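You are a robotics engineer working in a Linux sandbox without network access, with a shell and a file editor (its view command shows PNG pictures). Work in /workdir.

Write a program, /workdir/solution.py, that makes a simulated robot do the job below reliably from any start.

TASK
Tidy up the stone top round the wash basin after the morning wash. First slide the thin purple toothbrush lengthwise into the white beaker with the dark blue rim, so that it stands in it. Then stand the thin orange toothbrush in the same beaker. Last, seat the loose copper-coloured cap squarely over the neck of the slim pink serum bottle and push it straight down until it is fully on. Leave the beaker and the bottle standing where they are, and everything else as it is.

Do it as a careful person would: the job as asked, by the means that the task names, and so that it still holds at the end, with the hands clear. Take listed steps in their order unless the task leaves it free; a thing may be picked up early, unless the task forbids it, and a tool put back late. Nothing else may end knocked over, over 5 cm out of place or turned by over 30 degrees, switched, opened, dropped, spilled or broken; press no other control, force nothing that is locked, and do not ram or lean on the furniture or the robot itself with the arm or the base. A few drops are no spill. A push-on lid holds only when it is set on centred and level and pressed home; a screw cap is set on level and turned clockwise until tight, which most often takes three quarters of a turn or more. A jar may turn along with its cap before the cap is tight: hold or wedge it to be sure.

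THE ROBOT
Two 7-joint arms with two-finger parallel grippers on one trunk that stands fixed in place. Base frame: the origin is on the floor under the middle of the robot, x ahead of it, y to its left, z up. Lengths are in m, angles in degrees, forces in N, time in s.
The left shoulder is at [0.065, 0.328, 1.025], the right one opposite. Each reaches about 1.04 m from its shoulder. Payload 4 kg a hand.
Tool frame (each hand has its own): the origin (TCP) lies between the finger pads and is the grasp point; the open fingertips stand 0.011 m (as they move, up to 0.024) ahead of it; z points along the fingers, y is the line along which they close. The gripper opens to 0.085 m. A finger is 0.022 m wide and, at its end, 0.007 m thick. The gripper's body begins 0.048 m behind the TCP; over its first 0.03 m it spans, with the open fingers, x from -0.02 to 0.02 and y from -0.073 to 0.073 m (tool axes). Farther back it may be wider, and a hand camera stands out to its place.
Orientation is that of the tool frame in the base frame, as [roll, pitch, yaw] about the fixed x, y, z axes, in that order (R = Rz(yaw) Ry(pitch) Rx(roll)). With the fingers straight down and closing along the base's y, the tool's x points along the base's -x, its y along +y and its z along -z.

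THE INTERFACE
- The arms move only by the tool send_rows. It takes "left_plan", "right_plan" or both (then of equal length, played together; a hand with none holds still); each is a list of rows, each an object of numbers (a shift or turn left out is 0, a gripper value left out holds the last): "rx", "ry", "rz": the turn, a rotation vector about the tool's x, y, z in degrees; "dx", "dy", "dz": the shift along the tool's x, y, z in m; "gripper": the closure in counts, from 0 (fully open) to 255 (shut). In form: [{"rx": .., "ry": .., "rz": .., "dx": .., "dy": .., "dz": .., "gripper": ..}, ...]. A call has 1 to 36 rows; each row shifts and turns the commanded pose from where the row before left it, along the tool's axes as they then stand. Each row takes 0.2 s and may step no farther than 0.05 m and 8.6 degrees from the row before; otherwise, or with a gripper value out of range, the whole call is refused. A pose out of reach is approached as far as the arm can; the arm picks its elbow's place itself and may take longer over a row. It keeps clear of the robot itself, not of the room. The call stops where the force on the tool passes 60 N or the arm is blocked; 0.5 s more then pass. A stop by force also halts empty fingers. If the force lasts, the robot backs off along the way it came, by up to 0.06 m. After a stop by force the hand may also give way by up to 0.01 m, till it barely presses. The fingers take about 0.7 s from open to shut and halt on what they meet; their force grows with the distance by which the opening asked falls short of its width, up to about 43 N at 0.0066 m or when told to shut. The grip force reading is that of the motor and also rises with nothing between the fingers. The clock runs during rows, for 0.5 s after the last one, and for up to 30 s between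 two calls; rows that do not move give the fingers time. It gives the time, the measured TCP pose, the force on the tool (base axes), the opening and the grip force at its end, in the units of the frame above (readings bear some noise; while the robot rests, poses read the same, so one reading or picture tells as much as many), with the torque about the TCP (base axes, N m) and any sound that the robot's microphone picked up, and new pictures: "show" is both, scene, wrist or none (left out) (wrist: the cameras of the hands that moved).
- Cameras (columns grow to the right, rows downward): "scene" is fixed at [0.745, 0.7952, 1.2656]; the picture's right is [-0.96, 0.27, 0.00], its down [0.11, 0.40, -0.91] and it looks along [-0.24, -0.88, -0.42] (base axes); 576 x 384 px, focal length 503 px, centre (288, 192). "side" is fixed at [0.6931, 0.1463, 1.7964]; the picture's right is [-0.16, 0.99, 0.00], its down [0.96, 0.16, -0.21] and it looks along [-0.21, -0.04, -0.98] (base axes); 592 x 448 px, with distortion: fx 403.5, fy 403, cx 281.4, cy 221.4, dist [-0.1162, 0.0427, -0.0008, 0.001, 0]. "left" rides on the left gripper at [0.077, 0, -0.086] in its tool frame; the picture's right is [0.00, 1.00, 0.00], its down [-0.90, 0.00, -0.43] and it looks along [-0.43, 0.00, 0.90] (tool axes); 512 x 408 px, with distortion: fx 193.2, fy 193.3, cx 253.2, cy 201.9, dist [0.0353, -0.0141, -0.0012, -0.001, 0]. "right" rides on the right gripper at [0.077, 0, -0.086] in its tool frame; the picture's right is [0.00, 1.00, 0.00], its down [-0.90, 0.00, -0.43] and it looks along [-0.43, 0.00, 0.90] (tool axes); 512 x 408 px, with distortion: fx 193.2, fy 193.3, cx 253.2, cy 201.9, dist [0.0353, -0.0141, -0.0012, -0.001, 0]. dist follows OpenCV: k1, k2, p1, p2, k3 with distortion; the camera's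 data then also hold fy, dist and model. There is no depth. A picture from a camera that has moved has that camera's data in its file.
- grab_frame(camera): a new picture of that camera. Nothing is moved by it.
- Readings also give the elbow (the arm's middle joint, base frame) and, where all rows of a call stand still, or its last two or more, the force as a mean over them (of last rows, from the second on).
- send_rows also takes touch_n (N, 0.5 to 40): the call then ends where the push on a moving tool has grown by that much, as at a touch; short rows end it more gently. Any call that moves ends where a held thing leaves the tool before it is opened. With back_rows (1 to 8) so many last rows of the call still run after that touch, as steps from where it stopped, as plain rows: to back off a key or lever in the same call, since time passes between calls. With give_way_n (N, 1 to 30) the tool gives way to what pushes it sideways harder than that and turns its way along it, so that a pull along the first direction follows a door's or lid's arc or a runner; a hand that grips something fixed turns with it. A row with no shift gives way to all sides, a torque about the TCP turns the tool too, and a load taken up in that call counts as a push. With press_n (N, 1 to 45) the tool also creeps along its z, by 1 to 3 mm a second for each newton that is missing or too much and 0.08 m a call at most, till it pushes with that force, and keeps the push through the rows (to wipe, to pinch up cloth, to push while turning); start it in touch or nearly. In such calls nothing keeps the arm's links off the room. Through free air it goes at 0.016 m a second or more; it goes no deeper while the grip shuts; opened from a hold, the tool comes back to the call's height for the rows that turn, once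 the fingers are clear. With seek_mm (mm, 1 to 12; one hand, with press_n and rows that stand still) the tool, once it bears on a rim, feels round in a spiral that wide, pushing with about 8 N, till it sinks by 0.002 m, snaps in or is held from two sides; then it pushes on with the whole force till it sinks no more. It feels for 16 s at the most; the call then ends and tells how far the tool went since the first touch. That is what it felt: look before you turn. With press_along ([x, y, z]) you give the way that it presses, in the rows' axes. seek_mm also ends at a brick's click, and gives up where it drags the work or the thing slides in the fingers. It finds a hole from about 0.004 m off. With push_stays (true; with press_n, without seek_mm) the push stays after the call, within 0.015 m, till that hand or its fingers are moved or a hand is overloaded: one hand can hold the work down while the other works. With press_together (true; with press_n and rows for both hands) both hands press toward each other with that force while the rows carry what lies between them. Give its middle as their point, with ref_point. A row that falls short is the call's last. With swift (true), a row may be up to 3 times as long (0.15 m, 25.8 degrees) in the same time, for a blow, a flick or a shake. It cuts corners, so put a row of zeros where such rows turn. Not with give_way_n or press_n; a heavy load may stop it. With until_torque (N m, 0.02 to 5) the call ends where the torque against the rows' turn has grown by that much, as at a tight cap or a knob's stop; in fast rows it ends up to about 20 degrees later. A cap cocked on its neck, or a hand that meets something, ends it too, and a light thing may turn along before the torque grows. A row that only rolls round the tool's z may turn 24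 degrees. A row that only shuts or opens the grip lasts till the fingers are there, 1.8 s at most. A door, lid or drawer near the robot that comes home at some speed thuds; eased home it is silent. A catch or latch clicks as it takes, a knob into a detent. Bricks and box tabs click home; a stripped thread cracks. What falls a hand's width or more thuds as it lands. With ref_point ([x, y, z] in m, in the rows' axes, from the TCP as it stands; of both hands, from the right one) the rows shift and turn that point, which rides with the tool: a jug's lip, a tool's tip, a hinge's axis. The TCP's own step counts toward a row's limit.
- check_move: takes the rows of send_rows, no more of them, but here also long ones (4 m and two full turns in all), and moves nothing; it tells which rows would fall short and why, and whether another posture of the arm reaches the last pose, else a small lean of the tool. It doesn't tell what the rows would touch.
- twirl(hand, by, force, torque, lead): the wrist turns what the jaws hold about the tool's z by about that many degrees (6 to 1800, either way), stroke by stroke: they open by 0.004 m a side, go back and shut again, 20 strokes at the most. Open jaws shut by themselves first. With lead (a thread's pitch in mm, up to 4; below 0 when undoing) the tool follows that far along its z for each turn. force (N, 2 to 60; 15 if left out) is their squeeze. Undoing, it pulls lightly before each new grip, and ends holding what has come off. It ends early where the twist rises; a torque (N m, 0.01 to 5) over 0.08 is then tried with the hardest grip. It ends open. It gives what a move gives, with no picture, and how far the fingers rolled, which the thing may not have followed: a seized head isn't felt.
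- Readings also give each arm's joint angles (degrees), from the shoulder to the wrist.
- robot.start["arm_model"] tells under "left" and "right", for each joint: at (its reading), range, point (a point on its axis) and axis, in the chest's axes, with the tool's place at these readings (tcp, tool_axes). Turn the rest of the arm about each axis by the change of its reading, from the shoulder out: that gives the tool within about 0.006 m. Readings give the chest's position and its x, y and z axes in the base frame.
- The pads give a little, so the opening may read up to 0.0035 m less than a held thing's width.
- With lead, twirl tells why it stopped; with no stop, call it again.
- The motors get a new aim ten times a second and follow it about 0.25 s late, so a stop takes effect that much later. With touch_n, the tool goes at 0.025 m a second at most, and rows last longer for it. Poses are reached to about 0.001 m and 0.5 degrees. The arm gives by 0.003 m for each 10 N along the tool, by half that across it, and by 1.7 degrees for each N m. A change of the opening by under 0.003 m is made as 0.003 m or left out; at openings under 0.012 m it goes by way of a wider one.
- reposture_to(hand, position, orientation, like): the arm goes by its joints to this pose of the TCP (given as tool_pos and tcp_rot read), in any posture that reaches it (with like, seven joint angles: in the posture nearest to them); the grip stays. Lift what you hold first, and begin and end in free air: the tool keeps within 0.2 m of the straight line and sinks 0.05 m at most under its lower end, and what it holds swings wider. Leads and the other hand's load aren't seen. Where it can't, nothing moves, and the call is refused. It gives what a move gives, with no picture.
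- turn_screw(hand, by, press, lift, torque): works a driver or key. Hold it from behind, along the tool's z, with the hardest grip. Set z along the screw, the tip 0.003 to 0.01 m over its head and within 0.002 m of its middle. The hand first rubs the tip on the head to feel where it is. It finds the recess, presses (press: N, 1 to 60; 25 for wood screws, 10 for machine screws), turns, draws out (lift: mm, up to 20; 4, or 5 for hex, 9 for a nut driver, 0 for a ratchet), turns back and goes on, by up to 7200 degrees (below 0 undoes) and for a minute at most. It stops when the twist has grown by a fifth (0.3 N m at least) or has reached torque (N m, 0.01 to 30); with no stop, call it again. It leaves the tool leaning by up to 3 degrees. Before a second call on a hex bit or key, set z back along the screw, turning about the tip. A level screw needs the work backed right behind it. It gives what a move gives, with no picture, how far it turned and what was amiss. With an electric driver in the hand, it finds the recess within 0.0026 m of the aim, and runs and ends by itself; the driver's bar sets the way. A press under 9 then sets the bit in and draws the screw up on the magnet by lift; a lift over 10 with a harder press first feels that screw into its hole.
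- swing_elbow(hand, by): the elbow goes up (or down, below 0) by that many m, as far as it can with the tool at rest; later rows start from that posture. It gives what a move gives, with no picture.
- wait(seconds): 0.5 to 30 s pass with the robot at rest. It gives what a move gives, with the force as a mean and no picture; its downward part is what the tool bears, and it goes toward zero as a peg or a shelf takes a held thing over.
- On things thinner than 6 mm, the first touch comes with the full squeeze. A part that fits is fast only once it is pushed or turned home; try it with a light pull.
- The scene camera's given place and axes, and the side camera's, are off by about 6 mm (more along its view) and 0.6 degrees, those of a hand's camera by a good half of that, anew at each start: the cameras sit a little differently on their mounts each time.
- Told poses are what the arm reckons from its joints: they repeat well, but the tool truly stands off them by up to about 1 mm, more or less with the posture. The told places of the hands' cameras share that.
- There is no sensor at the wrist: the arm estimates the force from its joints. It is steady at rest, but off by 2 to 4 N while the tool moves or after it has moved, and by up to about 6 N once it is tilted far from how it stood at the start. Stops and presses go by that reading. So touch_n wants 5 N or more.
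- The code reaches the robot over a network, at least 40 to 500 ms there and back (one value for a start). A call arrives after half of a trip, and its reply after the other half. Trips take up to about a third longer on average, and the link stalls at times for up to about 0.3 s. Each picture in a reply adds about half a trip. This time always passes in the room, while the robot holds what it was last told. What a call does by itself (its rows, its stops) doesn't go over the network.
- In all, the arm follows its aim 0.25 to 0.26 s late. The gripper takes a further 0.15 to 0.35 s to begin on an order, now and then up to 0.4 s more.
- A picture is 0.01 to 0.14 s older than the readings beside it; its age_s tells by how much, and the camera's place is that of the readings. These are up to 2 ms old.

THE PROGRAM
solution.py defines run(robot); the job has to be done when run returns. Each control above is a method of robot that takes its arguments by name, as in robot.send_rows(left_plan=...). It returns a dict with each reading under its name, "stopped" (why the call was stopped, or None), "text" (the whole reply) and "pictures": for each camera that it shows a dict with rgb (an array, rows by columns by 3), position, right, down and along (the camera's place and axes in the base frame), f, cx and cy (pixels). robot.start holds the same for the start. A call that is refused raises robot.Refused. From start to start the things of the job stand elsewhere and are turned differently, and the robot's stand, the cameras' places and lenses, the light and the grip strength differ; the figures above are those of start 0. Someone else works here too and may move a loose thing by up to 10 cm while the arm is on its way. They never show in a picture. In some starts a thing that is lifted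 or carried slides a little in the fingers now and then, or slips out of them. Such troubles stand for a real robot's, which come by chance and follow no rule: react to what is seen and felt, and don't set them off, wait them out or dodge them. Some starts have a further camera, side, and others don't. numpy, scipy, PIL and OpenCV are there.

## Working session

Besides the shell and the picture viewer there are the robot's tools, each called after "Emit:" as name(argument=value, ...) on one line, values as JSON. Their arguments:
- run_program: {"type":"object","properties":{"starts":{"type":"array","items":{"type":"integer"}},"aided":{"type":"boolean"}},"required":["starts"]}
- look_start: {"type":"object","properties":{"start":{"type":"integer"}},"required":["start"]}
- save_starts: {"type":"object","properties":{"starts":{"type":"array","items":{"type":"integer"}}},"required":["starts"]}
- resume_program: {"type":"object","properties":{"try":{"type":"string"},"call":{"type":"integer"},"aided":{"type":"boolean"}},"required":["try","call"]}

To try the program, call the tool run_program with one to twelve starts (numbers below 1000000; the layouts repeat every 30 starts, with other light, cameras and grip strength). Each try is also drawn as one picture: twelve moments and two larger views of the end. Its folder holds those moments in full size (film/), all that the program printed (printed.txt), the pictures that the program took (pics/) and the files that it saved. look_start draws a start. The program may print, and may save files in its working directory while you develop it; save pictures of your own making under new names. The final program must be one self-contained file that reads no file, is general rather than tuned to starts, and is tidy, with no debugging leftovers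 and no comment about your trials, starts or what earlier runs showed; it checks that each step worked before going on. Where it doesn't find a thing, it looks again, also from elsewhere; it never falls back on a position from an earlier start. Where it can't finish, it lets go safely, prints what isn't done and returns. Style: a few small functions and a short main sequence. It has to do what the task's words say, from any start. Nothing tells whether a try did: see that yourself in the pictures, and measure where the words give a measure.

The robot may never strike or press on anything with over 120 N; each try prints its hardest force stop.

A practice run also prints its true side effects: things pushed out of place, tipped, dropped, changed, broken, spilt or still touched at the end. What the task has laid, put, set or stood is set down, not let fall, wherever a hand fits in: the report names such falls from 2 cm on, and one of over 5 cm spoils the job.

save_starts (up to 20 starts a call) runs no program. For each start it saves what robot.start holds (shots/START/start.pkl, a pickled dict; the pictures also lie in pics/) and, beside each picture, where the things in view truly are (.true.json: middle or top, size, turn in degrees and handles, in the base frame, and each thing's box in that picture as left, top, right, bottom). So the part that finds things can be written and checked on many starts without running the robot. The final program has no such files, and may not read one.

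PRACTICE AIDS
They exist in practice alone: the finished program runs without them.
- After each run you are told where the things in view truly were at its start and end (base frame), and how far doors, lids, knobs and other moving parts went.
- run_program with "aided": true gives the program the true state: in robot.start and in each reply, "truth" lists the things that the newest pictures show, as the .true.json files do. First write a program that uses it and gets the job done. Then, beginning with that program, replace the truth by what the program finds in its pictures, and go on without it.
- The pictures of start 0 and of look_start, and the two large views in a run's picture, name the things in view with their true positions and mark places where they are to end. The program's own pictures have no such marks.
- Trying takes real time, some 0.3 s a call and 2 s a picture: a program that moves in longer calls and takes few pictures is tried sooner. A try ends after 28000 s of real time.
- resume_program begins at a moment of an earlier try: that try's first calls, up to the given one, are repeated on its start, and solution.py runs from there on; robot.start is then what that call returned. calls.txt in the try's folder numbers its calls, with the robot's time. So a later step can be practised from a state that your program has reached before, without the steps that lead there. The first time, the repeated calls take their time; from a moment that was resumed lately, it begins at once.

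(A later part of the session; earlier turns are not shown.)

```bash
cd /workdir && cat src/c_plan.py src/d_arm.py
```

```text
# ---------------------------------------------------------------- planning

def brush_grips():
    """Ways to hold a lying brush, as tool poses in its frame, and the cost of each."""
    along, lean, roll, flip = np.array(list(product(
        (0.05, 0.075, 0.1, 0.122, 0.134), (-30, -15, 0, 15, 30), (-20, -10, 0, 10, 20), (0, 180)))).T
    grips = pose(axes="XYZ", angles=np.stack([roll + 180, lean, flip], -1))
    corners = apply(grips, list(product((-0.011, 0.011), (-0.012, 0.012), [FINGERTIP])))
    shift = np.outer(along, [1, 0, 0]) - at_height(grips[:, :3, 2] * (FINGERTIP - HANDLE_RADIUS), 0)
    shift[:, 2] = 0.0005 - HANDLE_RADIUS - corners[..., 2].min(-1)
    cost = (lean / 25) ** 2 + (roll / 11) ** 2 + np.abs(along - 0.11) * 10
    return shifted(grips, shift), cost, along > 0.12


GRIPS, GRIP_COST, GRIP_NEAR_HEAD = brush_grips()
PLAY, CAP_GRIP_HEIGHT = 0.022, 0.043
BRUSH_OPENING, CAP_OPENING = 0.038, 2 * CAP_RADIUS + PLAY


def table_cost(side, T, opening, room, without=()):
    """Cost of coming straight down to the poses T on the counter."""
    spheres = hand_spheres(opening)
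    bulky = spheres[spheres[:, 2] < -0.04]
    centres = apply(T, bulky[:, :3])
    floor = (centres[..., 2] - bulky[:, 3] - room.floor(centres)).min(-1)
    unseen = excess(bulky[:, 3] + 0.02, room.open_distance(centres)).max(-1)
    return (np.maximum(strain(side, T), strain(side, shifted(T, HOVER))) + crowding(floor)
            + crowding(clearance(T, spheres, room.posts(without))) + (unseen / 0.025) ** 2)


def lying_cost(side, T, room):
    """Cost of the poses T at a lying brush; the wrist keeps well off walls and what hangs on them."""
    wrist = origin(T) - HAND * T[..., :3, 2]
    return table_cost(side, T, BRUSH_OPENING, room) + (excess(0.15, room.open_distance(wrist)) / 0.035) ** 2


def standing_poses(room):
    """Ways for a brush to stand in the beaker, leaning a little, and the cost of each."""
    way, aside = np.array(list(product(range(0, 360, 15), (-0.02, 0, 0.02)))).T
    beaker = room.place("beaker")
    tails = beaker + BEAKER_FLOOR * UP - 0.013 * heading(way) + aside[:, None] * heading(way + 90)
    stands = brush_pose(tails, UP + 0.27 * heading(way))
    cost = 100 * np.abs(aside) * (not room.standing)
    cost += sum(excess(0.13, norm(beaker + 0.07 * heading(way) - room.place(name))) * 30 for name in ("bottle", "cap"))
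    shaft = np.linspace(0, BRUSH_LENGTH, 40)
    for other in room.standing:
        apart = norm(along_brush(stands, shaft)[:, :, None] - along_brush(room.things[other], shaft)).min((1, 2))
        cost += (excess(0.022, apart) / 0.003) ** 2
    return stands, cost


def withdrawn(T):
    """The tool drawn back level from a brush that it has let go."""
    return shifted(T, -0.045 * unit(at_height(T[..., :3, 2], 0) + 1e-9))


def plan_insertion(side, grips, room, earlier=None):
    """For each grip the best pose of the brush in the beaker, and its cost; an earlier choice is changed little."""
    stands, cost = standing_poses(room)
    spins = pose(axes="x", angles=np.arange(0, 360, 15))
    stands, cost = (stands[:, None] @ spins).reshape(-1, 4, 4), np.repeat(cost, len(spins))
    if earlier is not None:
        cost += norm(stands - earlier).sum(-1)
    T = stands @ grips[:, None]
    outward = unit(at_height(room.place("beaker") - shoulder(side), 0))
    face_on = np.abs(T[..., :3, 1] @ unit(room.place("beaker") + 0.2 * UP - room.scene_eye))
    cost = (cost + np.maximum(strain(side, T), strain(side, shifted(T, 0.15 * stands[:, :3, 0])))
            + 3 * excess(0.8, T[..., :3, 2] @ outward) + 10 * excess(T[..., 2, 2], -0.1) + 5 * excess(0.5, face_on)
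            + 4 * excess(np.abs(T[..., 2, 1]), 0.1))
    fair = cost < np.minimum(cost.min(1, keepdims=True) + 5, 10)
    cost[~fair] += 10
    passed = np.stack([T[fair], withdrawn(T[fair])])
    cost[fair] += crowding(0.008 + clearance(passed, hand_spheres(BRUSH_OPENING), room.posts()).min(0))
    return stands[cost.argmin(1)], cost.min(1)


def plan_brush(colour, room):
    """Choose hand and grip, and a place to lay the brush first if no hand can take it straight in."""
    plain = GRIP_NEAR_HEAD & (GRIP_COST < 2.6)
    insert = {side: np.full(len(GRIPS), 20.0) for side in SIDES}
    for side in SIDES:
        insert[side][plain] = plan_insertion(side, GRIPS[plain], room)[1]
    pick = {side: GRIP_COST + lying_cost(side, room.things[colour] @ GRIPS, room) for side in SIDES}
    options = [((pick[side] + insert[side]).min(), side, GRIPS[(pick[side] + insert[side]).argmin()], None) for side in SIDES]
    if min(option[0] for option in options) > 3:
        options += relay_options(colour, pick, insert, room)
    return cheapest(options)


def relay_options(colour, pick, insert, room):
    """Each hand's best way to lay the brush on free stone, from where it can go straight in."""
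    spots, margin = room.free_spots(colour)
    if not len(spots):
        return []
    plain = GRIP_NEAR_HEAD & (GRIP_COST < 0.7)
    onward = np.min([(GRIP_COST[plain] + insert[side][plain] + lying_cost(
        side, spots[:, None] @ GRIPS[plain], room)).min(1) for side in SIDES], 0)
    onward += 2 * norm(origin(spots) - origin(room.things[colour])) + 20 * excess(0.06, margin)
    best = np.argsort(onward)[:60]
    options = []
    for side in SIDES:
        grips = np.argsort(pick[side])[:12]
        cost = pick[side][grips] + onward[best, None] + lying_cost(side, spots[best, None] @ GRIPS[grips], room)
        spot, grip = np.unravel_index(cost.argmin(), cost.shape)
        options.append((cost.min() + 2, side, GRIPS[grips[grip]], spots[best[spot]]))
    return options


def seat_options(side, tilt, room):
    """Costs and tool poses, all round the bottle, that hold the cap on it at this tilt."""
    T = pointing(room.place("bottle") + (SHOULDER_HEIGHT + CAP_GRIP_HEIGHT) * UP, np.arange(0, 360, 10), tilt)
    reach = np.maximum(strain(side, T), strain(side, shifted(T, 0.05 * UP)))
    return list(zip(reach + crowding(clearance(T, hand_spheres(CAP_OPENING), room.posts(without=("bottle", "cap")))), T))


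def plan_cap(room):
    """Choose the hand and its grip on the cap, whose tilt has to serve at the bottle too."""
    if room.things["cap"][2, 2] < 0.5 or room.place("cap")[2] < COUNTER - 0.03:
        return plan_righting(room)
    options = []
    for side, tilt in product(SIDES, range(-20, 66, 5)):
        grips = pointing(CAP_GRIP_HEIGHT * UP, np.arange(0, 360, 10), tilt)
        cost = table_cost(side, room.things["cap"] @ grips, CAP_OPENING, room, without=["cap"])
        total = cost.min() + min(seat[0] for seat in seat_options(side, tilt, room)) + ((tilt - 10) / 40) ** 2
        options.append((total, side, grips[cost.argmin()], None))
    return cheapest(options)


def resting(cap):
    """These poses of the cap, raised or lowered till it rests on the counter."""
    steep = np.abs(cap[..., 2:3, 2])
    middle = cap[..., 2:3, 3] + cap[..., 2:3, 2] * CAP_HEIGHT / 2
    return shifted(cap, UP * (COUNTER + steep * CAP_HEIGHT / 2 + np.sqrt(excess(1, steep**2)) * CAP_RADIUS - middle))


def plan_righting(room):
    """Choose hand and grip for a fallen cap, and a place to stand it up, or else to lay it where that can be done next."""
    cap, (spots, margin) = room.things["cap"], room.free_spots("cap")
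    places = origin(spots[np.argsort(norm(origin(spots) - room.place("bottle")) + 5 * excess(0.07, margin))[:24]])
    yaw, tilt, slide = np.array(list(product(range(0, 360, 15), range(-45, 76, 15), (-0.012, 0, 0.012)))).T
    middles = apply(cap, np.outer(CAP_HEIGHT / 2 + slide, UP)) + 0.005 * UP * (abs(cap[2, 2]) < 0.5)
    picks = pointing(middles, bearing(cap[:3, 2]) + yaw, tilt)
    lengthwise = np.abs(picks[:, :3, 1] @ cap[:3, 2])
    way, turn = np.array(list(product(range(0, 360, 15), (0, 90, -90)))).T
    options = []
    for side in SIDES:
        across, ends = (table_cost(side, picks, width + PLAY, room, ["cap"]) for width in (2 * CAP_RADIUS, CAP_HEIGHT))
        pick = np.minimum(across + 100 * lengthwise + 100 * np.abs(slide), ends + 1000 * (1 - lengthwise + 10 * np.abs(slide)))
        for k in np.argsort(pick)[:20]:
            grip = np.linalg.inv(cap) @ picks[k]
            spots = resting(pointing(places[:, None], way, tilt[k] + turn) @ np.linalg.inv(grip)).reshape(-1, 4, 4)
            cost = (table_cost(side, spots @ grip, CAP_OPENING, room, ["cap"]) + 9 * (1 - spots[:, 2, 2])
                    + 3 * spots[:, :3, 2] @ heading(bearing(room.middle)))
            options.append((pick[k] + cost.min(), side, grip, spots[cost.argmin()]))
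    return cheapest(options)


def cheapest(options):
    cost, *plan = min(options, key=lambda option: option[0])
    if cost > 16:
        raise Setback("no hand gets there")
    return plan


# ---------------------------------------------------------------- the arms

def rows_through(poses, step):
    """Rows that lead from the first pose along the others, in even steps of at most this length."""
    poses = np.array(poses)
    effort = [max(distance / step, angle / 6, 1e-6) for distance, angle in map(gap, poses, poses[1:])]
    knots = np.r_[0, np.cumsum(effort)]
    marks = np.linspace(0, knots[-1], int(np.ceil(knots[-1])) + 1)
    T = join(interp1d(knots, origin(poses), axis=0)(marks), Slerp(knots, Rotation.from_matrix(poses[:, :3, :3]))(marks).as_matrix())
    steps = np.linalg.inv(T[:-1]) @ T[1:]
    numbers = np.c_[origin(steps), Rotation.from_matrix(steps[:, :3, :3]).as_rotvec(degrees=True)]
    return [dict(zip(("dx", "dy", "dz", "rx", "ry", "rz"), row)) for row in numbers.tolist()]


class Arm:
    """One arm with its gripper and camera."""

    def __init__(self, robot, side, room):
        self.robot, self.side, self.room, self.reply = robot, side, room, robot.start
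        self.load, self.taken_at = None, None
        self.mount = find_mount(View(robot.start["pictures"][side]), self.pose)

    def read(self, name):
        return self.reply[f"{self.side}_{name}"]

    @property
    def pose(self):
        return pose(self.read("tool_pos"), "xyz", self.read("tcp_rot"))

    def spheres(self):
        hand = hand_spheres(self.read("opening"))
        return hand if self.load is None else np.r_[hand, self.load]

    def note(self, reply):
        """Take in a reply; tell why the call was stopped, if it was."""
        self.reply = reply
        self.room.snapped |= "snap" in (reply.get("heard") or "")
        if self.load is not None and (self.read("opening") < 0.004 or "left the tool" in (reply["stopped"] or "")):
            self.load = None
            raise Setback("it slipped out of the fingers")
        return reply["stopped"]

    def send(self, rows, **options):
        for first in range(0, len(rows), 36):
            if self.note(self.robot.send_rows(**{f"{self.side}_plan": rows[first:first + 36]}, **options)):
                return self.reply["stopped"]

    def move(self, *poses, step=0.025, within=0.015):
        """Go along these poses in straight lines."""
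        stopped = self.send(rows_through([self.pose, *poses], step) + [{}, {}])
        if stopped or gap(self.pose, poses[-1])[0] > within:
            raise Setback(stopped or "the arm fell short")

    def feel(self, goal, step=0.004):
        """Go slowly till the goal or till something is touched twice in one place; tell how far short that is."""
        for _ in range(4):
            start = self.pose
            if not self.send(rows_through([start, goal], step), touch_n=7) or gap(start, self.pose)[0] < 0.003:
                break
        return gap(self.pose, goal)[0]

    def press(self, force):
        self.send([{}] * 7, press_n=force, press_along=(-self.pose[2, :3]).tolist())

    def way_to(self, goal):
        return route(self.side, self.pose, self.read("joint angles")[6], goal, self.spheres(), self.room.posts())

    def travel(self, goal):
        """Go to a pose, over the things that stand in the way, and keep the elbow up."""
        wanted, now = posture(self.side, goal)[0], self.read("joint angles")
        if wanted[5] * now[5] < 0 or abs(wanted[4] - now[4]) > 110 or abs(now[2]) > 60 or abs(now[6]) > 165:
            self.reposture(in_plane(self.side, origin(goal), backwards=wanted[5] < 0))
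        self.move(*self.way_to(goal))
        if abs(self.read("joint angles")[2]) > 25:
            self.note(self.robot.swing_elbow(hand=self.side, by=0.2))

    def reposture(self, goal):
        """Rise and go to a pose by the joints; a wrist that is rolled aside with a load is first rolled back."""
        rise, (roll, flex) = excess(HIGH, origin(self.pose)[2]), self.read("joint angles")[4:6]
        self.move(shifted(self.pose, min(0.06, rise) * UP), reachable(self.side, shifted(self.pose, rise * UP)), within=0.1)
        if self.load is not None and abs(roll) > 30:
            self.move(*self.way_to(in_plane(self.side, origin(self.pose), backwards=flex < 0)), within=0.1)
        try:
            self.note(self.robot.reposture_to(
                hand=self.side, position=origin(goal).tolist(), like=posture(self.side, goal)[0].tolist(),
                orientation=Rotation.from_matrix(goal[:3, :3]).as_euler("xyz", degrees=True).tolist()))
        except self.robot.Refused:
            pass

    def park(self):
        """Draw the hand back in front of its shoulder, turned a little towards the counter."""
        yaw = 0.4 * bearing(self.room.middle - shoulder(self.side))
        goal = pointing(at_height(shoulder(self.side) + 0.23 * heading(yaw), 1.13), yaw, 0)
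        if gap(self.pose, goal)[0] > 0.04:
            self.travel(goal)

    def grip(self, opening):
        self.load = None
        self.send([{"gripper": int(np.clip(255 - opening * 2950, 0, 255))}])
        return self.read("opening")

    def lift(self):
        """Raise the load, on a slant away from the top's edge as far as there is room."""
        shifts = np.multiply.outer(np.linspace(0, 0.06, 5), WAYS).reshape(-1, 3)
        way = shifted(self.pose, np.multiply.outer((0.5, 1), HOVER + shifts))
        edge = self.room.edge_distance(apply(way[-1], self.load[:, :3]).mean(-2))
        cost = crowding(clearance(way, self.spheres(), self.room.posts()).min(0)) + strain(self.side, way[-1])
        self.move(way[-1, (cost + 100 * excess(0.075, edge) + 30 * norm(shifts)).argmin()])

    def set_down(self, tool):
        """Lay what is held on the counter, with the tool in this pose, and rise clear of it."""
        self.travel(shifted(tool, HOVER))
        self.move(shifted(tool, 0.4 * HOVER))
        self.feel(tool, step=0.003)
        self.grip(self.read("opening") + 0.025)
        self.move(shifted(self.pose, HOVER))

    def look(self):
        view = picture(self.robot, self.side)
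        view.eye = apply(self.pose, [self.mount])[0]
        return view

    def look_at(self, target, aside=0, askew_to=None):
        """Go to an easy pose from which the camera sees the target past the fingers, if need be askew to an axis, and look."""
        yaw, tilt, distance, across = np.array(list(product(range(-60, 61, 15), range(0, 66, 5), (0.25, 0.3, 0.38), (-0.3, 0.3)))).T
        T = pointing((0, 0, 0), bearing(target - shoulder(self.side)) + yaw, tilt)
        sight = self.mount + distance[:, None] * (np.outer(across, [0, 1, 0]) + [-0.2, 0, 1])
        T = shifted(T, target - apply(T, sight[:, None])[:, 0])
        cost = (strain(self.side, T) + ((tilt - 15) / 30) ** 2 + ((yaw - aside) / 40) ** 2 + 10 * distance
                + crowding(clearance(T, self.spheres(), self.room.posts() + [TOP_POST]) - 0.02))
        if askew_to is not None:
            back = unit(apply(T, [self.mount])[:, 0] - target)
            ray = np.c_[np.outer(np.linspace(0.04, 0.2, 9), [1, 0, 0]), np.full(9, 0.01)]
            hidden = clearance(brush_pose(target, back), ray, self.room.posts(without=["cap"])) < 0
            rolled = excess(np.abs(posture(self.side, T)[0][:, 4]), 45)  # this would swing the elbow out
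            cost += 20 * np.abs(np.abs(back @ askew_to) - 0.7) + 8 * hidden + rolled / 4 - 8
        self.travel(cheapest(zip(cost, T))[0])
        return self.look()


def picture(robot, camera):
    return View(robot.grab_frame(camera=camera)["pictures"][camera])


def take_turn(arms, side):
    """The arm of this side, with the other one out of its way."""
    for arm in arms.values():
        if arm.side != side:
            arm.park()
    return arms[side]


def nearest(arms, point):
    return take_turn(arms, min(SIDES, key=lambda side: norm(point - shoulder(side))))
```

```bash
cd /workdir && cat src/e_job.py
```

```text
# ---------------------------------------------------------------- looking and taking

def survey(arms, room, attempt):
    """Look over the whole top and find the things; after a setback from more places, and into the beaker too."""
    arm, ahead, views = nearest(arms, room.middle), bearing(room.middle), []
    centre = at_height(room.middle - (0.24 - 0.02 * (attempt % 3)) * heading(ahead), HIGH)
    for aside, turn in [(-0.12, -30), (0.12, 30)] * (attempt > 0) + [(-0.15, 0), (0, 0), (0.15, 0)]:
        arm.travel(reachable(arm.side, pointing(centre + aside * heading(ahead + 90), ahead + turn, 35)))
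        views.append(arm.look())
    room.views += views
    if not room.map_top():
        raise Setback("the stone top and its basin are not in view")
    for name in ["beaker"] if room.capped else ROUND:
        if not locate(name, views, room, room.top):
            raise Setback(f"the {name} is not in view")
    if room.cap_lifted and not room.capped:
        inspect_fallen_cap(nearest(arms, room.place("cap")), room, views)
    if attempt:
        inspect_beaker(nearest(arms, room.place("beaker")), room, BRUSHES)
    for colour in BRUSHES:
        if colour not in room.standing and not locate(colour, views, room, room.top):
            raise Setback(f"the {colour} brush is not in view")


def look_again(arm, room, name):
    """Find a thing anew near its last place, in a close picture; tell how far it is from there."""
    before = room.things[name]
    if not locate(name, [arm.look()], room, room.around(name)):
        return np.inf
    distance, angle = gap(before, room.things[name])
    return max(distance, angle / 700)


def inspect_beaker(arm, room, colours):
    """Find the beaker anew, and see which of these brushes stand in it; look from elsewhere if one that should is missed."""
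    found, seen = False, set()
    for aside in (0, 40, -40):
        view = arm.look_at(room.place("beaker") + BEAKER_HEIGHT * UP, aside)
        if locate("beaker", [view], room, room.around("beaker")):
            found = True
            seen |= {colour for colour in set(colours) - seen if find_standing(colour, view, room)}
            if seen >= room.standing:
                break
    if not found:
        raise Setback("the beaker is not where it was")
    room.standing, lost = seen, room.standing - seen
    if lost:
        raise Setback(f"the {min(lost)} brush does not stand in the beaker")


def inspect_fallen_cap(arm, room, views):
    """Look aslant at one end of the cap, to see how it lies and where its mouth is."""
    cap = room.things["cap"]
    close = [arm.look_at(apply(cap, [CAP_HEIGHT / 2 * UP])[0], aside, askew_to=cap[:3, 2]) for aside in (-30, 30)]
    if not locate("cap", views + close, room, room.around("cap")):
        raise Setback("the cap is not in view")
    cap = room.things["cap"]
    room.things["cap"] = max(cap, turned_over(cap), key=lambda way: sum(mouth_match(view, way) for view in close))


def reach_for(arm, room, name, grip):
    """Bring the open fingers down round a thing; if it has been moved, rise again and tell so."""
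    arm.travel(shifted(room.things[name] @ grip, HOVER))
    moved = look_again(arm, room, name)
    if moved < 0.025:
        tool, slack = room.things[name] @ grip, 0.012 * (room.place(name)[2] < COUNTER - 0.03)  # the bowl's depth is felt
        arm.move(shifted(tool, 0.5 * HOVER))
        short = arm.feel(shifted(tool, -slack * UP))
        if look_again(arm, room, name) < 0.012 + 4 * slack and short < 0.005 + 2 * slack:
            return True
        arm.move(shifted(arm.pose, HOVER))
        moved = look_again(arm, room, name)
    if moved == np.inf:
        raise Setback(f"{name}: no longer in view")
    return False


def pick_up(arms, room, name):
    """Lift a thing off the counter, following it if it has been moved; give the arm and the plan."""
    for _ in range(6):
        side, grip, spot = plan_brush(name, room) if name in BRUSHES else plan_cap(room)
        width = 2 * HANDLE_RADIUS if name in BRUSHES else CAP_HEIGHT if abs(grip[2, 1]) > 0.7 else 2 * CAP_RADIUS
        arm, opening = take_turn(arms, side), max(width + PLAY, BRUSH_OPENING)
        arm.grip(opening)
        if reach_for(arm, room, name, grip):
            break
    else:
        raise Setback(f"{name}: the hand does not get down to it")
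    if abs(arm.grip(0) - width) > 0.005:
        arm.grip(opening)
        raise Setback(f"{name}: the fingers missed it")
    inside = [[0, 0, CAP_HEIGHT / 2]] if name == "cap" else np.outer(np.linspace(0, BRUSH_LENGTH, 7), [1, 0, 0])
    arm.load = np.c_[apply(np.linalg.inv(grip), inside), np.full(len(inside), width / 2 + 0.013)]
    arm.taken_at = arm.pose
    room.cap_lifted |= name == "cap"
    del room.things[name]
    arm.lift()
    return arm, grip, spot


def take(arms, room, name):
    """Get a thing into a grip that serves for the job, if need be after setting it down in a handier pose."""
    for _ in range(4):
        arm, grip, spot = pick_up(arms, room, name)
        if spot is None:
            return arm, grip
        arm.set_down(spot @ grip)
        room.things[name] = spot
        if name == "cap":
            inspect_fallen_cap(arm, room, [])
    raise Setback(f"{name}: no hand gets a grip that serves")


# ---------------------------------------------------------------- the brushes

def line_up(arm, room, colour, grip):
    """Hold the brush over the beaker, in line with its way in, allowing for any turn between the pads."""
    stand = None
    for _ in range(4):
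        stands, costs = plan_insertion(arm.side, grip[None], room, stand)
        stand = cheapest([(costs[0], stands[0])])[0]
        arm.travel(shifted(stand @ grip, 0.15 * stand[:3, 0]))
        turn = find_turn(colour, picture(arm.robot, "scene"), arm.pose, grip)
        grip = turned_grip(grip, turn)
        if abs(turn) < 4:
            return stand, grip
    raise Setback("the brush keeps turning in the fingers")


def slide_in(arm, room, colour, grip):
    """Slide the held brush lengthwise into the beaker, till its tail is felt to rest on the floor; give its pose."""
    inspect_beaker(arm, room, room.standing)
    before = picture(arm.robot, "scene")
    stand, grip = line_up(arm, room, colour, grip)
    tool, axis = stand @ grip, stand[:3, 0]
    arm.move(shifted(tool, 0.135 * axis), step=0.01)
    arm.feel(shifted(tool, 0.025 * axis), step=0.005)
    short = arm.feel(shifted(tool, -0.02 * axis), step=0.002)
    if not 0.003 < short < 0.035 or has_moved("beaker", (before, picture(arm.robot, "scene")), room):
        arm.move(shifted(tool, 0.15 * axis), step=0.01)
        raise Setback("the brush does not come to rest in the beaker")
    return stand


def stand_brush(arms, room, colour):
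    arm, grip = take(arms, room, colour)
    room.things[colour] = slide_in(arm, room, colour, grip)
    arm.grip(BRUSH_OPENING)
    arm.move(withdrawn(arm.pose), step=0.008)
    room.standing.add(colour)
    inspect_beaker(arm, room, room.standing)


# ---------------------------------------------------------------- the cap

def sight_neck(arm, room, tilt):
    """From just short of the bottle, find its neck; give the tool pose that holds the cap fully on it."""
    for _ in range(3):
        seat, bottle = cheapest(seat_options(arm.side, tilt, room))[0], room.place("bottle")
        arm.travel(shifted(seat, 0.05 * UP - (0.06 + 0.0003 * abs(tilt - 20)) * np.cross(UP, seat[:3, 1])))
        if look_again(arm, room, "bottle") < 0.012:
            return shifted(seat, room.place("bottle") - bottle)
    raise Setback("the bottle is not where it was")


def slip_on(arm, seat):
    """Lower the cap over the neck; where it lands on top, lift it and try a little off, first the way it can slide."""
    clear = (BOTTLE_HEIGHT - SHOULDER_HEIGHT + 0.007) * UP
    hops = product((0, 0.003, -0.003, 0.006, -0.006), (0, 0.003, -0.003))
    for ahead, aside in sorted(hops, key=lambda hop: abs(hop[0]) + 2.5 * abs(hop[1])):
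        aim = shifted(seat, ahead * np.cross(UP, seat[:3, 1]) + aside * seat[:3, 1])
        arm.move(shifted(aim, clear), step=0.008)
        short = arm.feel(shifted(aim, -0.01 * UP), step=0.002)
        if 0.002 < short < 0.02:
            return
        arm.move(shifted(aim, clear), step=0.008)
        if short < 0.02:
            break
    raise Setback("the cap does not find the neck")


def push_home(arm, room):
    """Push straight down, harder each time, till the cap snaps on or the fingers slide; then ease off."""
    start = origin(arm.pose)[2]
    for force in (15, 25, 35, 45):
        arm.press(force)
        if room.snapped or origin(arm.pose)[2] < start - 0.008:
            break
    arm.press(6)


def seat_cap(arms, room):
    arm, grip = take(arms, room, "cap")
    seat = sight_neck(arm, room, tilt=np.degrees(np.arcsin(grip[2, 0])))
    slip_on(arm, seat)
    arm.load, room.capped = None, True
    room.things["cap"] = shifted(room.things["bottle"], SHOULDER_HEIGHT * UP)
    push_home(arm, room)
    arm.grip(CAP_OPENING)
    arm.move(shifted(seat, 0.06 * UP), step=0.01)


def inspect_cap(arm, room):
    """See that the cap sits on the bottle, and where."""
    for aside in (0, 40, -40):
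        view = arm.look_at(room.place("cap") + CAP_HEIGHT * UP, aside)
        if locate("cap", [view], room, room.around("bottle", 0.03) + SHOULDER_HEIGHT * UP):
            return
    raise Setback("the cap is not on the bottle")


def press_cap(arms, room):
    """Where the grip was too weak for it, push the cap home with the shut fingertips on its top."""
    seat, side = cheapest([(cost + (tilt / 30) ** 2, T, side) for side, tilt in product(SIDES, range(0, 66, 5))
                           for cost, T in seat_options(side, tilt, room)])
    arm = take_turn(arms, side)
    arm.grip(0)
    tool = shifted(seat, room.place("cap") + CAP_HEIGHT * UP - apply(seat, [[-0.011 * (seat[2, 0] > 0.01), 0, FINGERTIP]])[0])
    arm.travel(shifted(tool, 0.02 * UP))
    if arm.feel(shifted(tool, -0.01 * UP), step=0.002) > 0.002:
        push_home(arm, room)
    arm.move(shifted(arm.pose, 0.05 * UP), step=0.01)
    if not room.snapped:
        raise Setback("the cap did not snap on")


# ---------------------------------------------------------------- the job

def let_go(arms):
    """Put back what a hand still holds."""
    for arm in arms.values():
        if arm.load is not None:
            arm.set_down(arm.taken_at)


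def tidy_up(arms, room, attempt):
    """Do, in order, whatever is still to be done."""
    let_go(arms)
    survey(arms, room, attempt)
    for colour in BRUSHES:
        if colour not in room.standing:
            stand_brush(arms, room, colour)
    if not room.capped:
        seat_cap(arms, room)
    inspect_cap(nearest(arms, room.place("bottle")), room)
    if not room.snapped:
        press_cap(arms, room)
    inspect_beaker(nearest(arms, room.place("beaker")), room, BRUSHES)


def stand_clear(arms):
    let_go(arms)
    for arm in arms.values():
        arm.park()


def succeeds(robot, step, *arguments):
    try:
        step(*arguments)
        return True
    except (Setback, robot.Refused) as trouble:
        print(f"Setback: {trouble}")
        return False


def run(robot):
    room = Room(robot.start["pictures"])
    arms = {side: Arm(robot, side, room) for side in SIDES}
    done = any(succeeds(robot, tidy_up, arms, room, attempt) for attempt in range(10))
    clear = any(succeeds(robot, stand_clear, arms) for _ in range(3))
    steps = {f"{colour} brush into the beaker": colour in room.standing for colour in BRUSHES}
    steps.update({"cap onto the bottle": room.snapped, "last check": done, "hands clear": clear})
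    print("Done." if all(steps.values()) else "Not done: " + ", ".join(step for step in steps if not steps[step]))
```

```bash
cd /workdir && cat spy.py spy_run.py ev.py dev.py rep.sh sub.py; cat tmp/v2.py; ls runs | tail -30; du -sh runs
```

```text
import pickle,time
LOG=[];TR={};TAG=['start'];HELD=[None];OUT=[]
def say(*a): OUT.append(' '.join(map(str,a)))
class Spy:
    """development wrapper: logs calls, pictures and truth"""
    def __init__(s,robot): s.r=robot;s.start=robot.start;s.Refused=robot.Refused;s.last=robot.start;s.n=0;s.note(robot.start,'start',{})
    def note(s,r,name,k):
        if 'left_tool_pos' in r: s.last=r
        for t in r.get('truth') or []:
            n={'white beaker':'beaker','serum bottle':'bottle','serum cap':'cap'}.get(t['name'])
            if t['name']=='toothbrush':
                both=[x for x in r['truth'] if x['name']=='toothbrush']
                n=('purple','orange')[both.index(t)] if len(both)==2 else min(('purple','orange'),key=lambda c:np.linalg.norm(np.array(TR[c]['centre'])-t['centre'])-(0.9 if c==HELD[0] and t['centre'][2]>0.83 and np.linalg.norm(np.array(TR[{'purple':'orange','orange':'purple'}[c]]['centre'])-t['centre'])>0.02 else 0) if c in TR else 9)
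            if n:
                if n in TR and n!=HELD[0]:
                    d=np.array(t.get('centre',t.get('top')))-TR[n].get('centre',TR[n].get('top'))
                    if np.linalg.norm(d)>0.003: say('CHANGE',n,np.round(d,3),'yaw',TR[n].get('yaw'),t.get('yaw'),'tilt',t.get('tilt'),'t',TR[n]['t'],s.last['t'],TAG[0])
                TR[n]=dict(t,t=s.last['t'])
        for cam,p in (r.get('pictures') or {}).items():
            q=dict(p);q['rgb']=cv2.imencode('.png',p['rgb'])[1]
            LOG.append(dict(cam=cam,pic=q,tag=TAG[0],truth=dict(TR),t=s.last['t'],read={a:b for a,b in s.last.items() if a.endswith(('_pos','_rot','opening'))}))
        if name not in('start','grab_frame'):
            h=k.get('hand') or ('left' if 'left_plan' in k else 'right')
            say(f"  #{s.n} {r['t']:.1f} {name[:5]} {h[0]} {r[h+'_tool_pos']} F{r[h+'_contact_force']} op{r[h+'_opening']} q{[int(x) for x in r[h+'_joint angles']]}",(r['stopped'] or '').replace('the force on the tool changed by as much as was asked','TOUCH').split('; the commanded')[0][:110],r.get('heard') or '')
    def __getattr__(s,name):
        def f(**k):
            s.n+=1
            try: r=getattr(s.r,name)(**k)
            except s.Refused as e: say('REFUSED',name,str(e)[:400],k if name!='send_rows' else '');raise
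            s.note(r,name,k);return r
        return f
def dump():
    pickle.dump(LOG,open('log.pkl','wb'));open('trace.txt','w').write('\n'.join(OUT)+'\n')

def _wrap(name,show=None):
    f=globals()[name]
    def g(*a,**k):
        old=TAG[0]
        if not show or name in('sight_neck','pick_up'): TAG[0]=name+':'+next((x for x in a if isinstance(x,str)),'')
        try: r=f(*a,**k)
        except Setback as e:
            if not getattr(e,'said',0): say('SETBACK',name,e);e.said=1
            raise
        finally: TAG[0]=old
        if show:
            try: show(r,*a,*k.values())
            except Exception as e: say("SPYERR",name,repr(e))
        return r
    globals()[name]=g
def _tp(n): t=TR[n];return np.array(t.get('centre',t.get('top')))
Q=[0]
def _q(r,*a): Q[0]=round(float(r[1]),2)
_wrap('find_round',_q);_wrap('find_fallen_cap',lambda r,views,*a:(_q(r),say('FALLEN',np.round(r[0][:3,2],2),'mouth',[[np.round(mouth_match(v,r[0])-mouth_match(v,turned_over(r[0])),2).item() for v in views]],'true',TR.get('cap',{}).get('yaw'),TR.get('cap',{}).get('tilt'))));_wrap('find_lying',_q)
def _loc(r,name,views,room,places):
    say('LOCATE',name,len(views),r,'q',Q[0],np.round(room.place(name),3) if r else '',np.round((room.place(name)-_tp(name))[:2 if name in ROUND else 3]*1000,1) if r and name in TR else '')
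def _pick(r,arms,room,name,*a): HELD[0]=name;say('PICKED',name,r[0].side,'relay' if isinstance(r[2],np.ndarray) else r[2])
_wrap('inspect_fallen_cap',lambda r,arm,room,views:say('STATE',np.round(room.things['cap'][:3,2],2),'true',TR.get('cap',{}).get('yaw'),TR.get('cap',{}).get('tilt')))
for n in('survey','look_again','inspect_beaker','inspect_cap','press_cap','line_up','slide_in','slip_on','push_home','stand_brush','seat_cap','let_go','stand_clear'): _wrap(n)
_wrap('locate',_loc);_wrap('pick_up',_pick)
_wrap('find_turn',lambda r,c,v,tool,grip:say('TURN',r,'tail-true',np.round((np.array(TR[c]['centre'])-along_brush(tool@np.linalg.inv(turned_grip(grip,r or 0)),[0.09])[0])*1000,1) if c in TR else ''))
_wrap('find_standing',lambda r,c,v,room:say('STANDING',c,r and (np.round(origin(room.things[c])-room.place('beaker'),3),np.round(room.things[c][:3,0],2)),TR.get(c,{}).get('yaw'),TR.get(c,{}).get('foot_top_z')))
_wrap('sight_neck',lambda r,arm,room,tilt:say('SIGHT err',np.round((origin(r)+_tp('cap')-origin(arm.pose)-_tp('bottle'))[:2]*1000,1) if 'cap' in TR else '','tilt',tilt,TR.get('cap',{}).get('tilt')))
def _mv(r,name,views,room):
    (a,qa),(b,qb)=(find_round(name,[v],at_height(room.around(name),COUNTER)) for v in views);say('MOVED',r,round(float(qa),2),round(float(qb),2),round(gap(a,b)[0]*1000))
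_wrap('has_moved',_mv)
_cheap=cheapest
def cheapest(o):
    o=list(o);b=min(o,key=lambda x:x[0]);say('COST',round(float(b[0]),1),b[1] if isinstance(b[1],str) else '');return _cheap(o)
_run=run
def run(robot):
    try: _run(Spy(robot))
    finally: dump()
import dev,time,sys,glob,os,pickle
from mont import mont
exec(''.join(open(f).read() for f in sorted(glob.glob('/workdir/src/[a-d]*.py'))))
np.set_printoptions(precision=1,suppress=True,linewidth=200)
def runs(*pats): return [os.path.basename(os.path.dirname(p)) for pat in pats for p in sorted(glob.glob(f'/workdir/runs/{pat}*/log.pkl'))]
RUNS=runs('009','010','011','013','015')
def tpos(e,n):
    t=e['truth'][n];return np.array(t.get('centre',t.get('top')))
def crop(e,P,half,size=200):
    v=View(e['pic']);c=v.project(P);h=half*v.focal[0]/((P-v.eye)@v.axes[2]);k=size/2/h
    M=np.array([[k,0,size/2-k*c[0]],[0,k,size/2-k*c[1]]])
    return v,M,cv2.warpAffine(e['pic']['rgb'][...,::-1].copy(),M,(size,size),flags=cv2.INTER_CUBIC)
def flat(e,P,half,size=200):
    v=View(e['pic']);g=np.linspace(half,-half,size);G=np.stack([*np.meshgrid(g,g,indexing='ij'),np.zeros((size,size))],-1)+P
    uv=np.float32(v.project(G));return cv2.remap(e['pic']['rgb'][...,::-1].copy(),uv[...,0],uv[...,1],cv2.INTER_CUBIC)
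def tool(e,c=None):
    c=c or e['cam'];return pose(e['read'][c+'_tool_pos'],'xyz',e['read'][c+'_tcp_rot'])
def views(r,keep):
    L=dev.log(r);off={e['cam']:find_mount(View(e['pic']),tool(e)) for e in L[:4] if e['t']==0 and e['cam'] in SIDES}
    out=[]
    for e in L:
        if keep(e):
            v=View(e['pic']);v.rgb=e['pic']['rgb']
            if e['cam'] in SIDES: v.eye=apply(tool(e),[off[e['cam']]])[0]
            e['run']=r;out.append((e,v))
    return out
def tbrush(e,c):
    t=e['truth'][c];lo,hi=t['foot_top_z'];p=np.arcsin(np.clip((hi-lo-0.012)/0.177,0,1)) if hi-lo>0.03 else 0
    ax=heading(t['yaw'])*np.cos(p)+UP*np.sin(p);return brush_pose(np.array(t['centre'])-0.09*ax,ax)
def data(keep):
    out=[]
    for e in pickle.load(open('/workdir/tmp/D.pkl','rb')):
        if keep(e): e['pic']['rgb']=cv2.imdecode(e['pic']['rgb'],1);out.append((e,View(e['pic'])))
    return out
def inview(v,P,m=8):
    uv=v.project(P);return bool(((uv>m)&(uv<np.array(v.layers['light'].shape[1::-1])-m)).all())
import pickle,json,glob,numpy as np,cv2
from mont import mont
def load(s): return pickle.load(open(f'/workdir/shots/{s}/start.pkl','rb'))
def project(pic,P):
    d=np.asarray(P,float)-pic['position']
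    z=d@pic['along'];z=np.where(z>0.01,z,np.nan)
    x=d@pic['right']/z;y=d@pic['down']/z
    k1,k2,p1,p2,k3=pic.get('dist',np.zeros(5))
    r=x*x+y*y; r=np.where(r<3.2,r,np.nan)
    g=1+k1*r+k2*r*r+k3*r**3
    u=x*g+2*p1*x*y+p2*(r+2*x*x);v=y*g+p1*(r+2*y*y)+2*p2*x*y
    return np.nan_to_num(np.stack([pic['f']*u+pic['cx'],pic.get('fy',pic['f'])*v+pic['cy']],-1),nan=-1e4)
def ortho(pic,z=0.804,res=0.003,xr=(-0.2,1.4),yr=(-1.1,1.1)):
    X,Y=np.meshgrid(np.arange(xr[1],xr[0],-res),np.arange(yr[1],yr[0],-res),indexing='ij')
    uv=project(pic,np.stack([X,Y,np.full_like(X,z)],-1)).astype(np.float32)
    im=cv2.remap(pic['rgb'][...,::-1].copy(),uv[...,0],uv[...,1],cv2.INTER_LINEAR)
    for x in np.arange(-0.2,1.41,0.2):
        r=int((xr[1]-x)/res);cv2.line(im,(0,r),(9999,r),(0,160,0),1);cv2.putText(im,f'{x:.1f}',(0,r),0,0.4,(0,255,255))
    for y in np.arange(-1,1.1,0.2):
        c=int((yr[1]-y)/res);cv2.line(im,(c,0),(c,9999),(0,160,0),1);cv2.putText(im,f'{y:.1f}',(c,30),0,0.4,(0,255,255))
    return im
def truth(s):
    """true things of a start: purple/orange (tail, dir), beaker, bottle, cap"""
    T={}
    br={}
    for k in (s%30,s%30+30,s%30+60,s%30+90,s):
        for f in glob.glob(f'/workdir/shots/{k}/pics/*.true.json'):
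            for t in json.load(open(f))['things']:
                if t['name']=='toothbrush': br[tuple(np.round(t['centre'],1))+(round(t['yaw']/5),)]=t
                if t['name']=='white beaker': T['beaker']=np.array(t['top'])
                if t['name']=='serum bottle': T['bottle']=np.array(t['centre'])
                if t['name']=='serum cap': T['cap']=np.array(t['centre'])
    pic=load(s%30)['pictures']['side']
    for t in br.values():
        a=np.radians(t['yaw']);u=np.array([np.cos(a),np.sin(a),0]);tail=np.array(t['centre'])-0.09*u;tail[2]=0.8095
        uv=project(pic,tail+np.outer(np.linspace(0.01,0.14,20),u))
        best={}
        hsv=cv2.cvtColor(pic['rgb'],cv2.COLOR_RGB2HSV_FULL).astype(int)
        pm=((hsv[...,0]>175)&(hsv[...,0]<210)&(hsv[...,1]>80)).astype(np.uint8);om=((hsv[...,0]>8)&(hsv[...,0]<28)&(hsv[...,1]>120)).astype(np.uint8)
        sc=[cv2.remap(cv2.dilate(m,np.ones((15,15))),uv[None,:,0].astype('f'),uv[None,:,1].astype('f'),0).sum() for m in (pm,om)]
        T['purple' if sc[0]>sc[1] else 'orange']=(tail,u)
    extra={13:(0.69,0.19),16:(0.69,0.283),22:(0.69,0.16),26:(0.69,0.25)}
    if 'cap' not in T: T['cap_missing']=True
    return T
def log(run):
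    L=pickle.load(open(f'/workdir/runs/{run}/log.pkl','rb'))
    for e in L: e['pic']['rgb']=cv2.imdecode(e['pic']['rgb'],1)
    return L
def show(run,tags,cams=('left','right'),cols=3,scale=1,out='tmp/a.png'):
    L=[e for r in run.split() for e in log(r) if e['tag'] in tags.split() and e['cam'] in cams]
    mont([e['pic']['rgb'][...,::-1].copy() for e in L],out,cols,scale,[e['tag'] for e in L])
#!/bin/sh
# short report of spy runs
for d in "$@"; do python3 - "$d" <<'P'
import sys,re
L=open(sys.argv[1]+'/trace.txt').read().split('\n')
J=[[int(x) for x in re.search(r'q\[(.*?)\]',l)[1].split(',')] for l in L if l.startswith('  #')]
q={}
for l in L:
    m=re.match(r'LOCATE (\w+) (\d+) (\w+) q ([\d.-]+)',l)
    if m: q.setdefault(m[1][:3],[]).append(float(m[4]))
print(sys.argv[1][5:],' '.join(l.split()[1][0]+l.split()[2][0]+('R' if 'relay' in l else l.split()[3].replace('None','')) for l in L if l.startswith('PICKED')),'| J3',max(abs(j[2]) for j in J),'| cost',max(float(l.split()[1]) for l in L if l.startswith('COST')),'| minq',' '.join(f'{k}{min(v):.2f}' for k,v in q.items()),'| turn',' '.join(l.split()[1] for l in L if l.startswith('TURN')),'| mv',' '.join(l.split()[-1] for l in L if l.startswith('MOVED')))
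for i,l in enumerate(L):
    if l.startswith(('SETBACK','REFUSED')) or 'thud' in l or ('stopped' in l and 'TOUCH' not in l and 'left the tool' not in l): print('    ',l[:200])
    if l.startswith('CHANGE') and not re.search(r'pick_up|slide_in|inspect_beaker|stand_brush|push_home|slip_on|sight|line_up|seat_cap',l): print('    ',l[:160])
    if l.startswith('SIGHT'):
        n=0
        for m in L[i+1:]:
            if 'snap' in m or 'SETBACK' in m: break
            n+=m.startswith('  #')
        if n>6: print('    ',l,'calls',n)
P
done
def sub(f,*pairs):
    s=open('/workdir/src/'+f).read()
    for a,b in pairs:
        assert s.count(a)==1,(f,a,s.count(a))
        s=s.replace(a,b)
    open('/workdir/src/'+f,'w').write(s)
exec(open('ev.py').read())
np.set_printoptions(precision=2)
r='028_start103';L=dev.log(r);V=views(r,lambda e:e['t']>0)
room=Room({e['cam']:e['pic'] for e in L[:4] if e['t']==0});S=[v for e,v in V if e['tag'].startswith('survey')]
P=tpos(V[0][0],'beaker');P[2]=COUNTER;room.things['beaker']=pose(P)
for n in (3,8,13):
    room.views=room.views[:4]+S[:n];room.map_top();print(n,'floor at beaker',room.floor(P),[round(float(room.floor(P+[0,k,0])),3) for k in (.01,.02,.03)])
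for e,v in [(e,v) for e,v in V if e['tag'].startswith('inspect_beaker')][:5]:
    pl=room.around('beaker');print(e['t'],find_round('beaker',[v],pl[pl[:,2]>COUNTER-.001])[1],find_round('beaker',[v],at_height(pl,COUNTER))[1])
r='028_start106';L=dev.log(r);V=views(r,lambda e:e['t']>0)
room=Room({e['cam']:e['pic'] for e in L[:4] if e['t']==0});room.views+=[v for e,v in V if e['tag'].startswith('survey')][:3];room.map_top()
for e,v in [(e,v) for e,v in V if 116<e['t']<136 and e['cam']=='right']:
    b=tbrush(e,'orange');b[2,3]=COUNTER+HANDLE_RADIUS;room.things['orange']=b
    print(e['t'],np.array([max(brush_match(v,'orange',shifted(b,k*b[:3,0]+j*b[:3,1])[None])[0] for j in np.arange(-.004,.005,.001)) for k in np.arange(-.04,.021,.005)]))
    oc=climb;st=[]
    def climb(sc,start,*a,**k): st.append(start);return oc(sc,start,*a,**k)
    find_lying('orange',[v],room,room.around('orange'));climb=oc
    print('   coarse along',(np.r_[st[0][:2],.81]-along_brush(b,[HANDLE_LENGTH/2])[0])@b[:3,0]*1000)
024_start19
024_start2
024_start24
024_start7
025_start40
025_start41
025_start42
025_start43
025_start44
025_start45
026_start19
026_start2
026_start24
026_start8
027_start16
027_start2
027_start24
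027_start3
028_start100
028_start101
028_start103
028_start105
028_start106
028_start107
028_start110
028_start114
028_start119
028_start94
028_start95
028_start97
2.6G	runs
```

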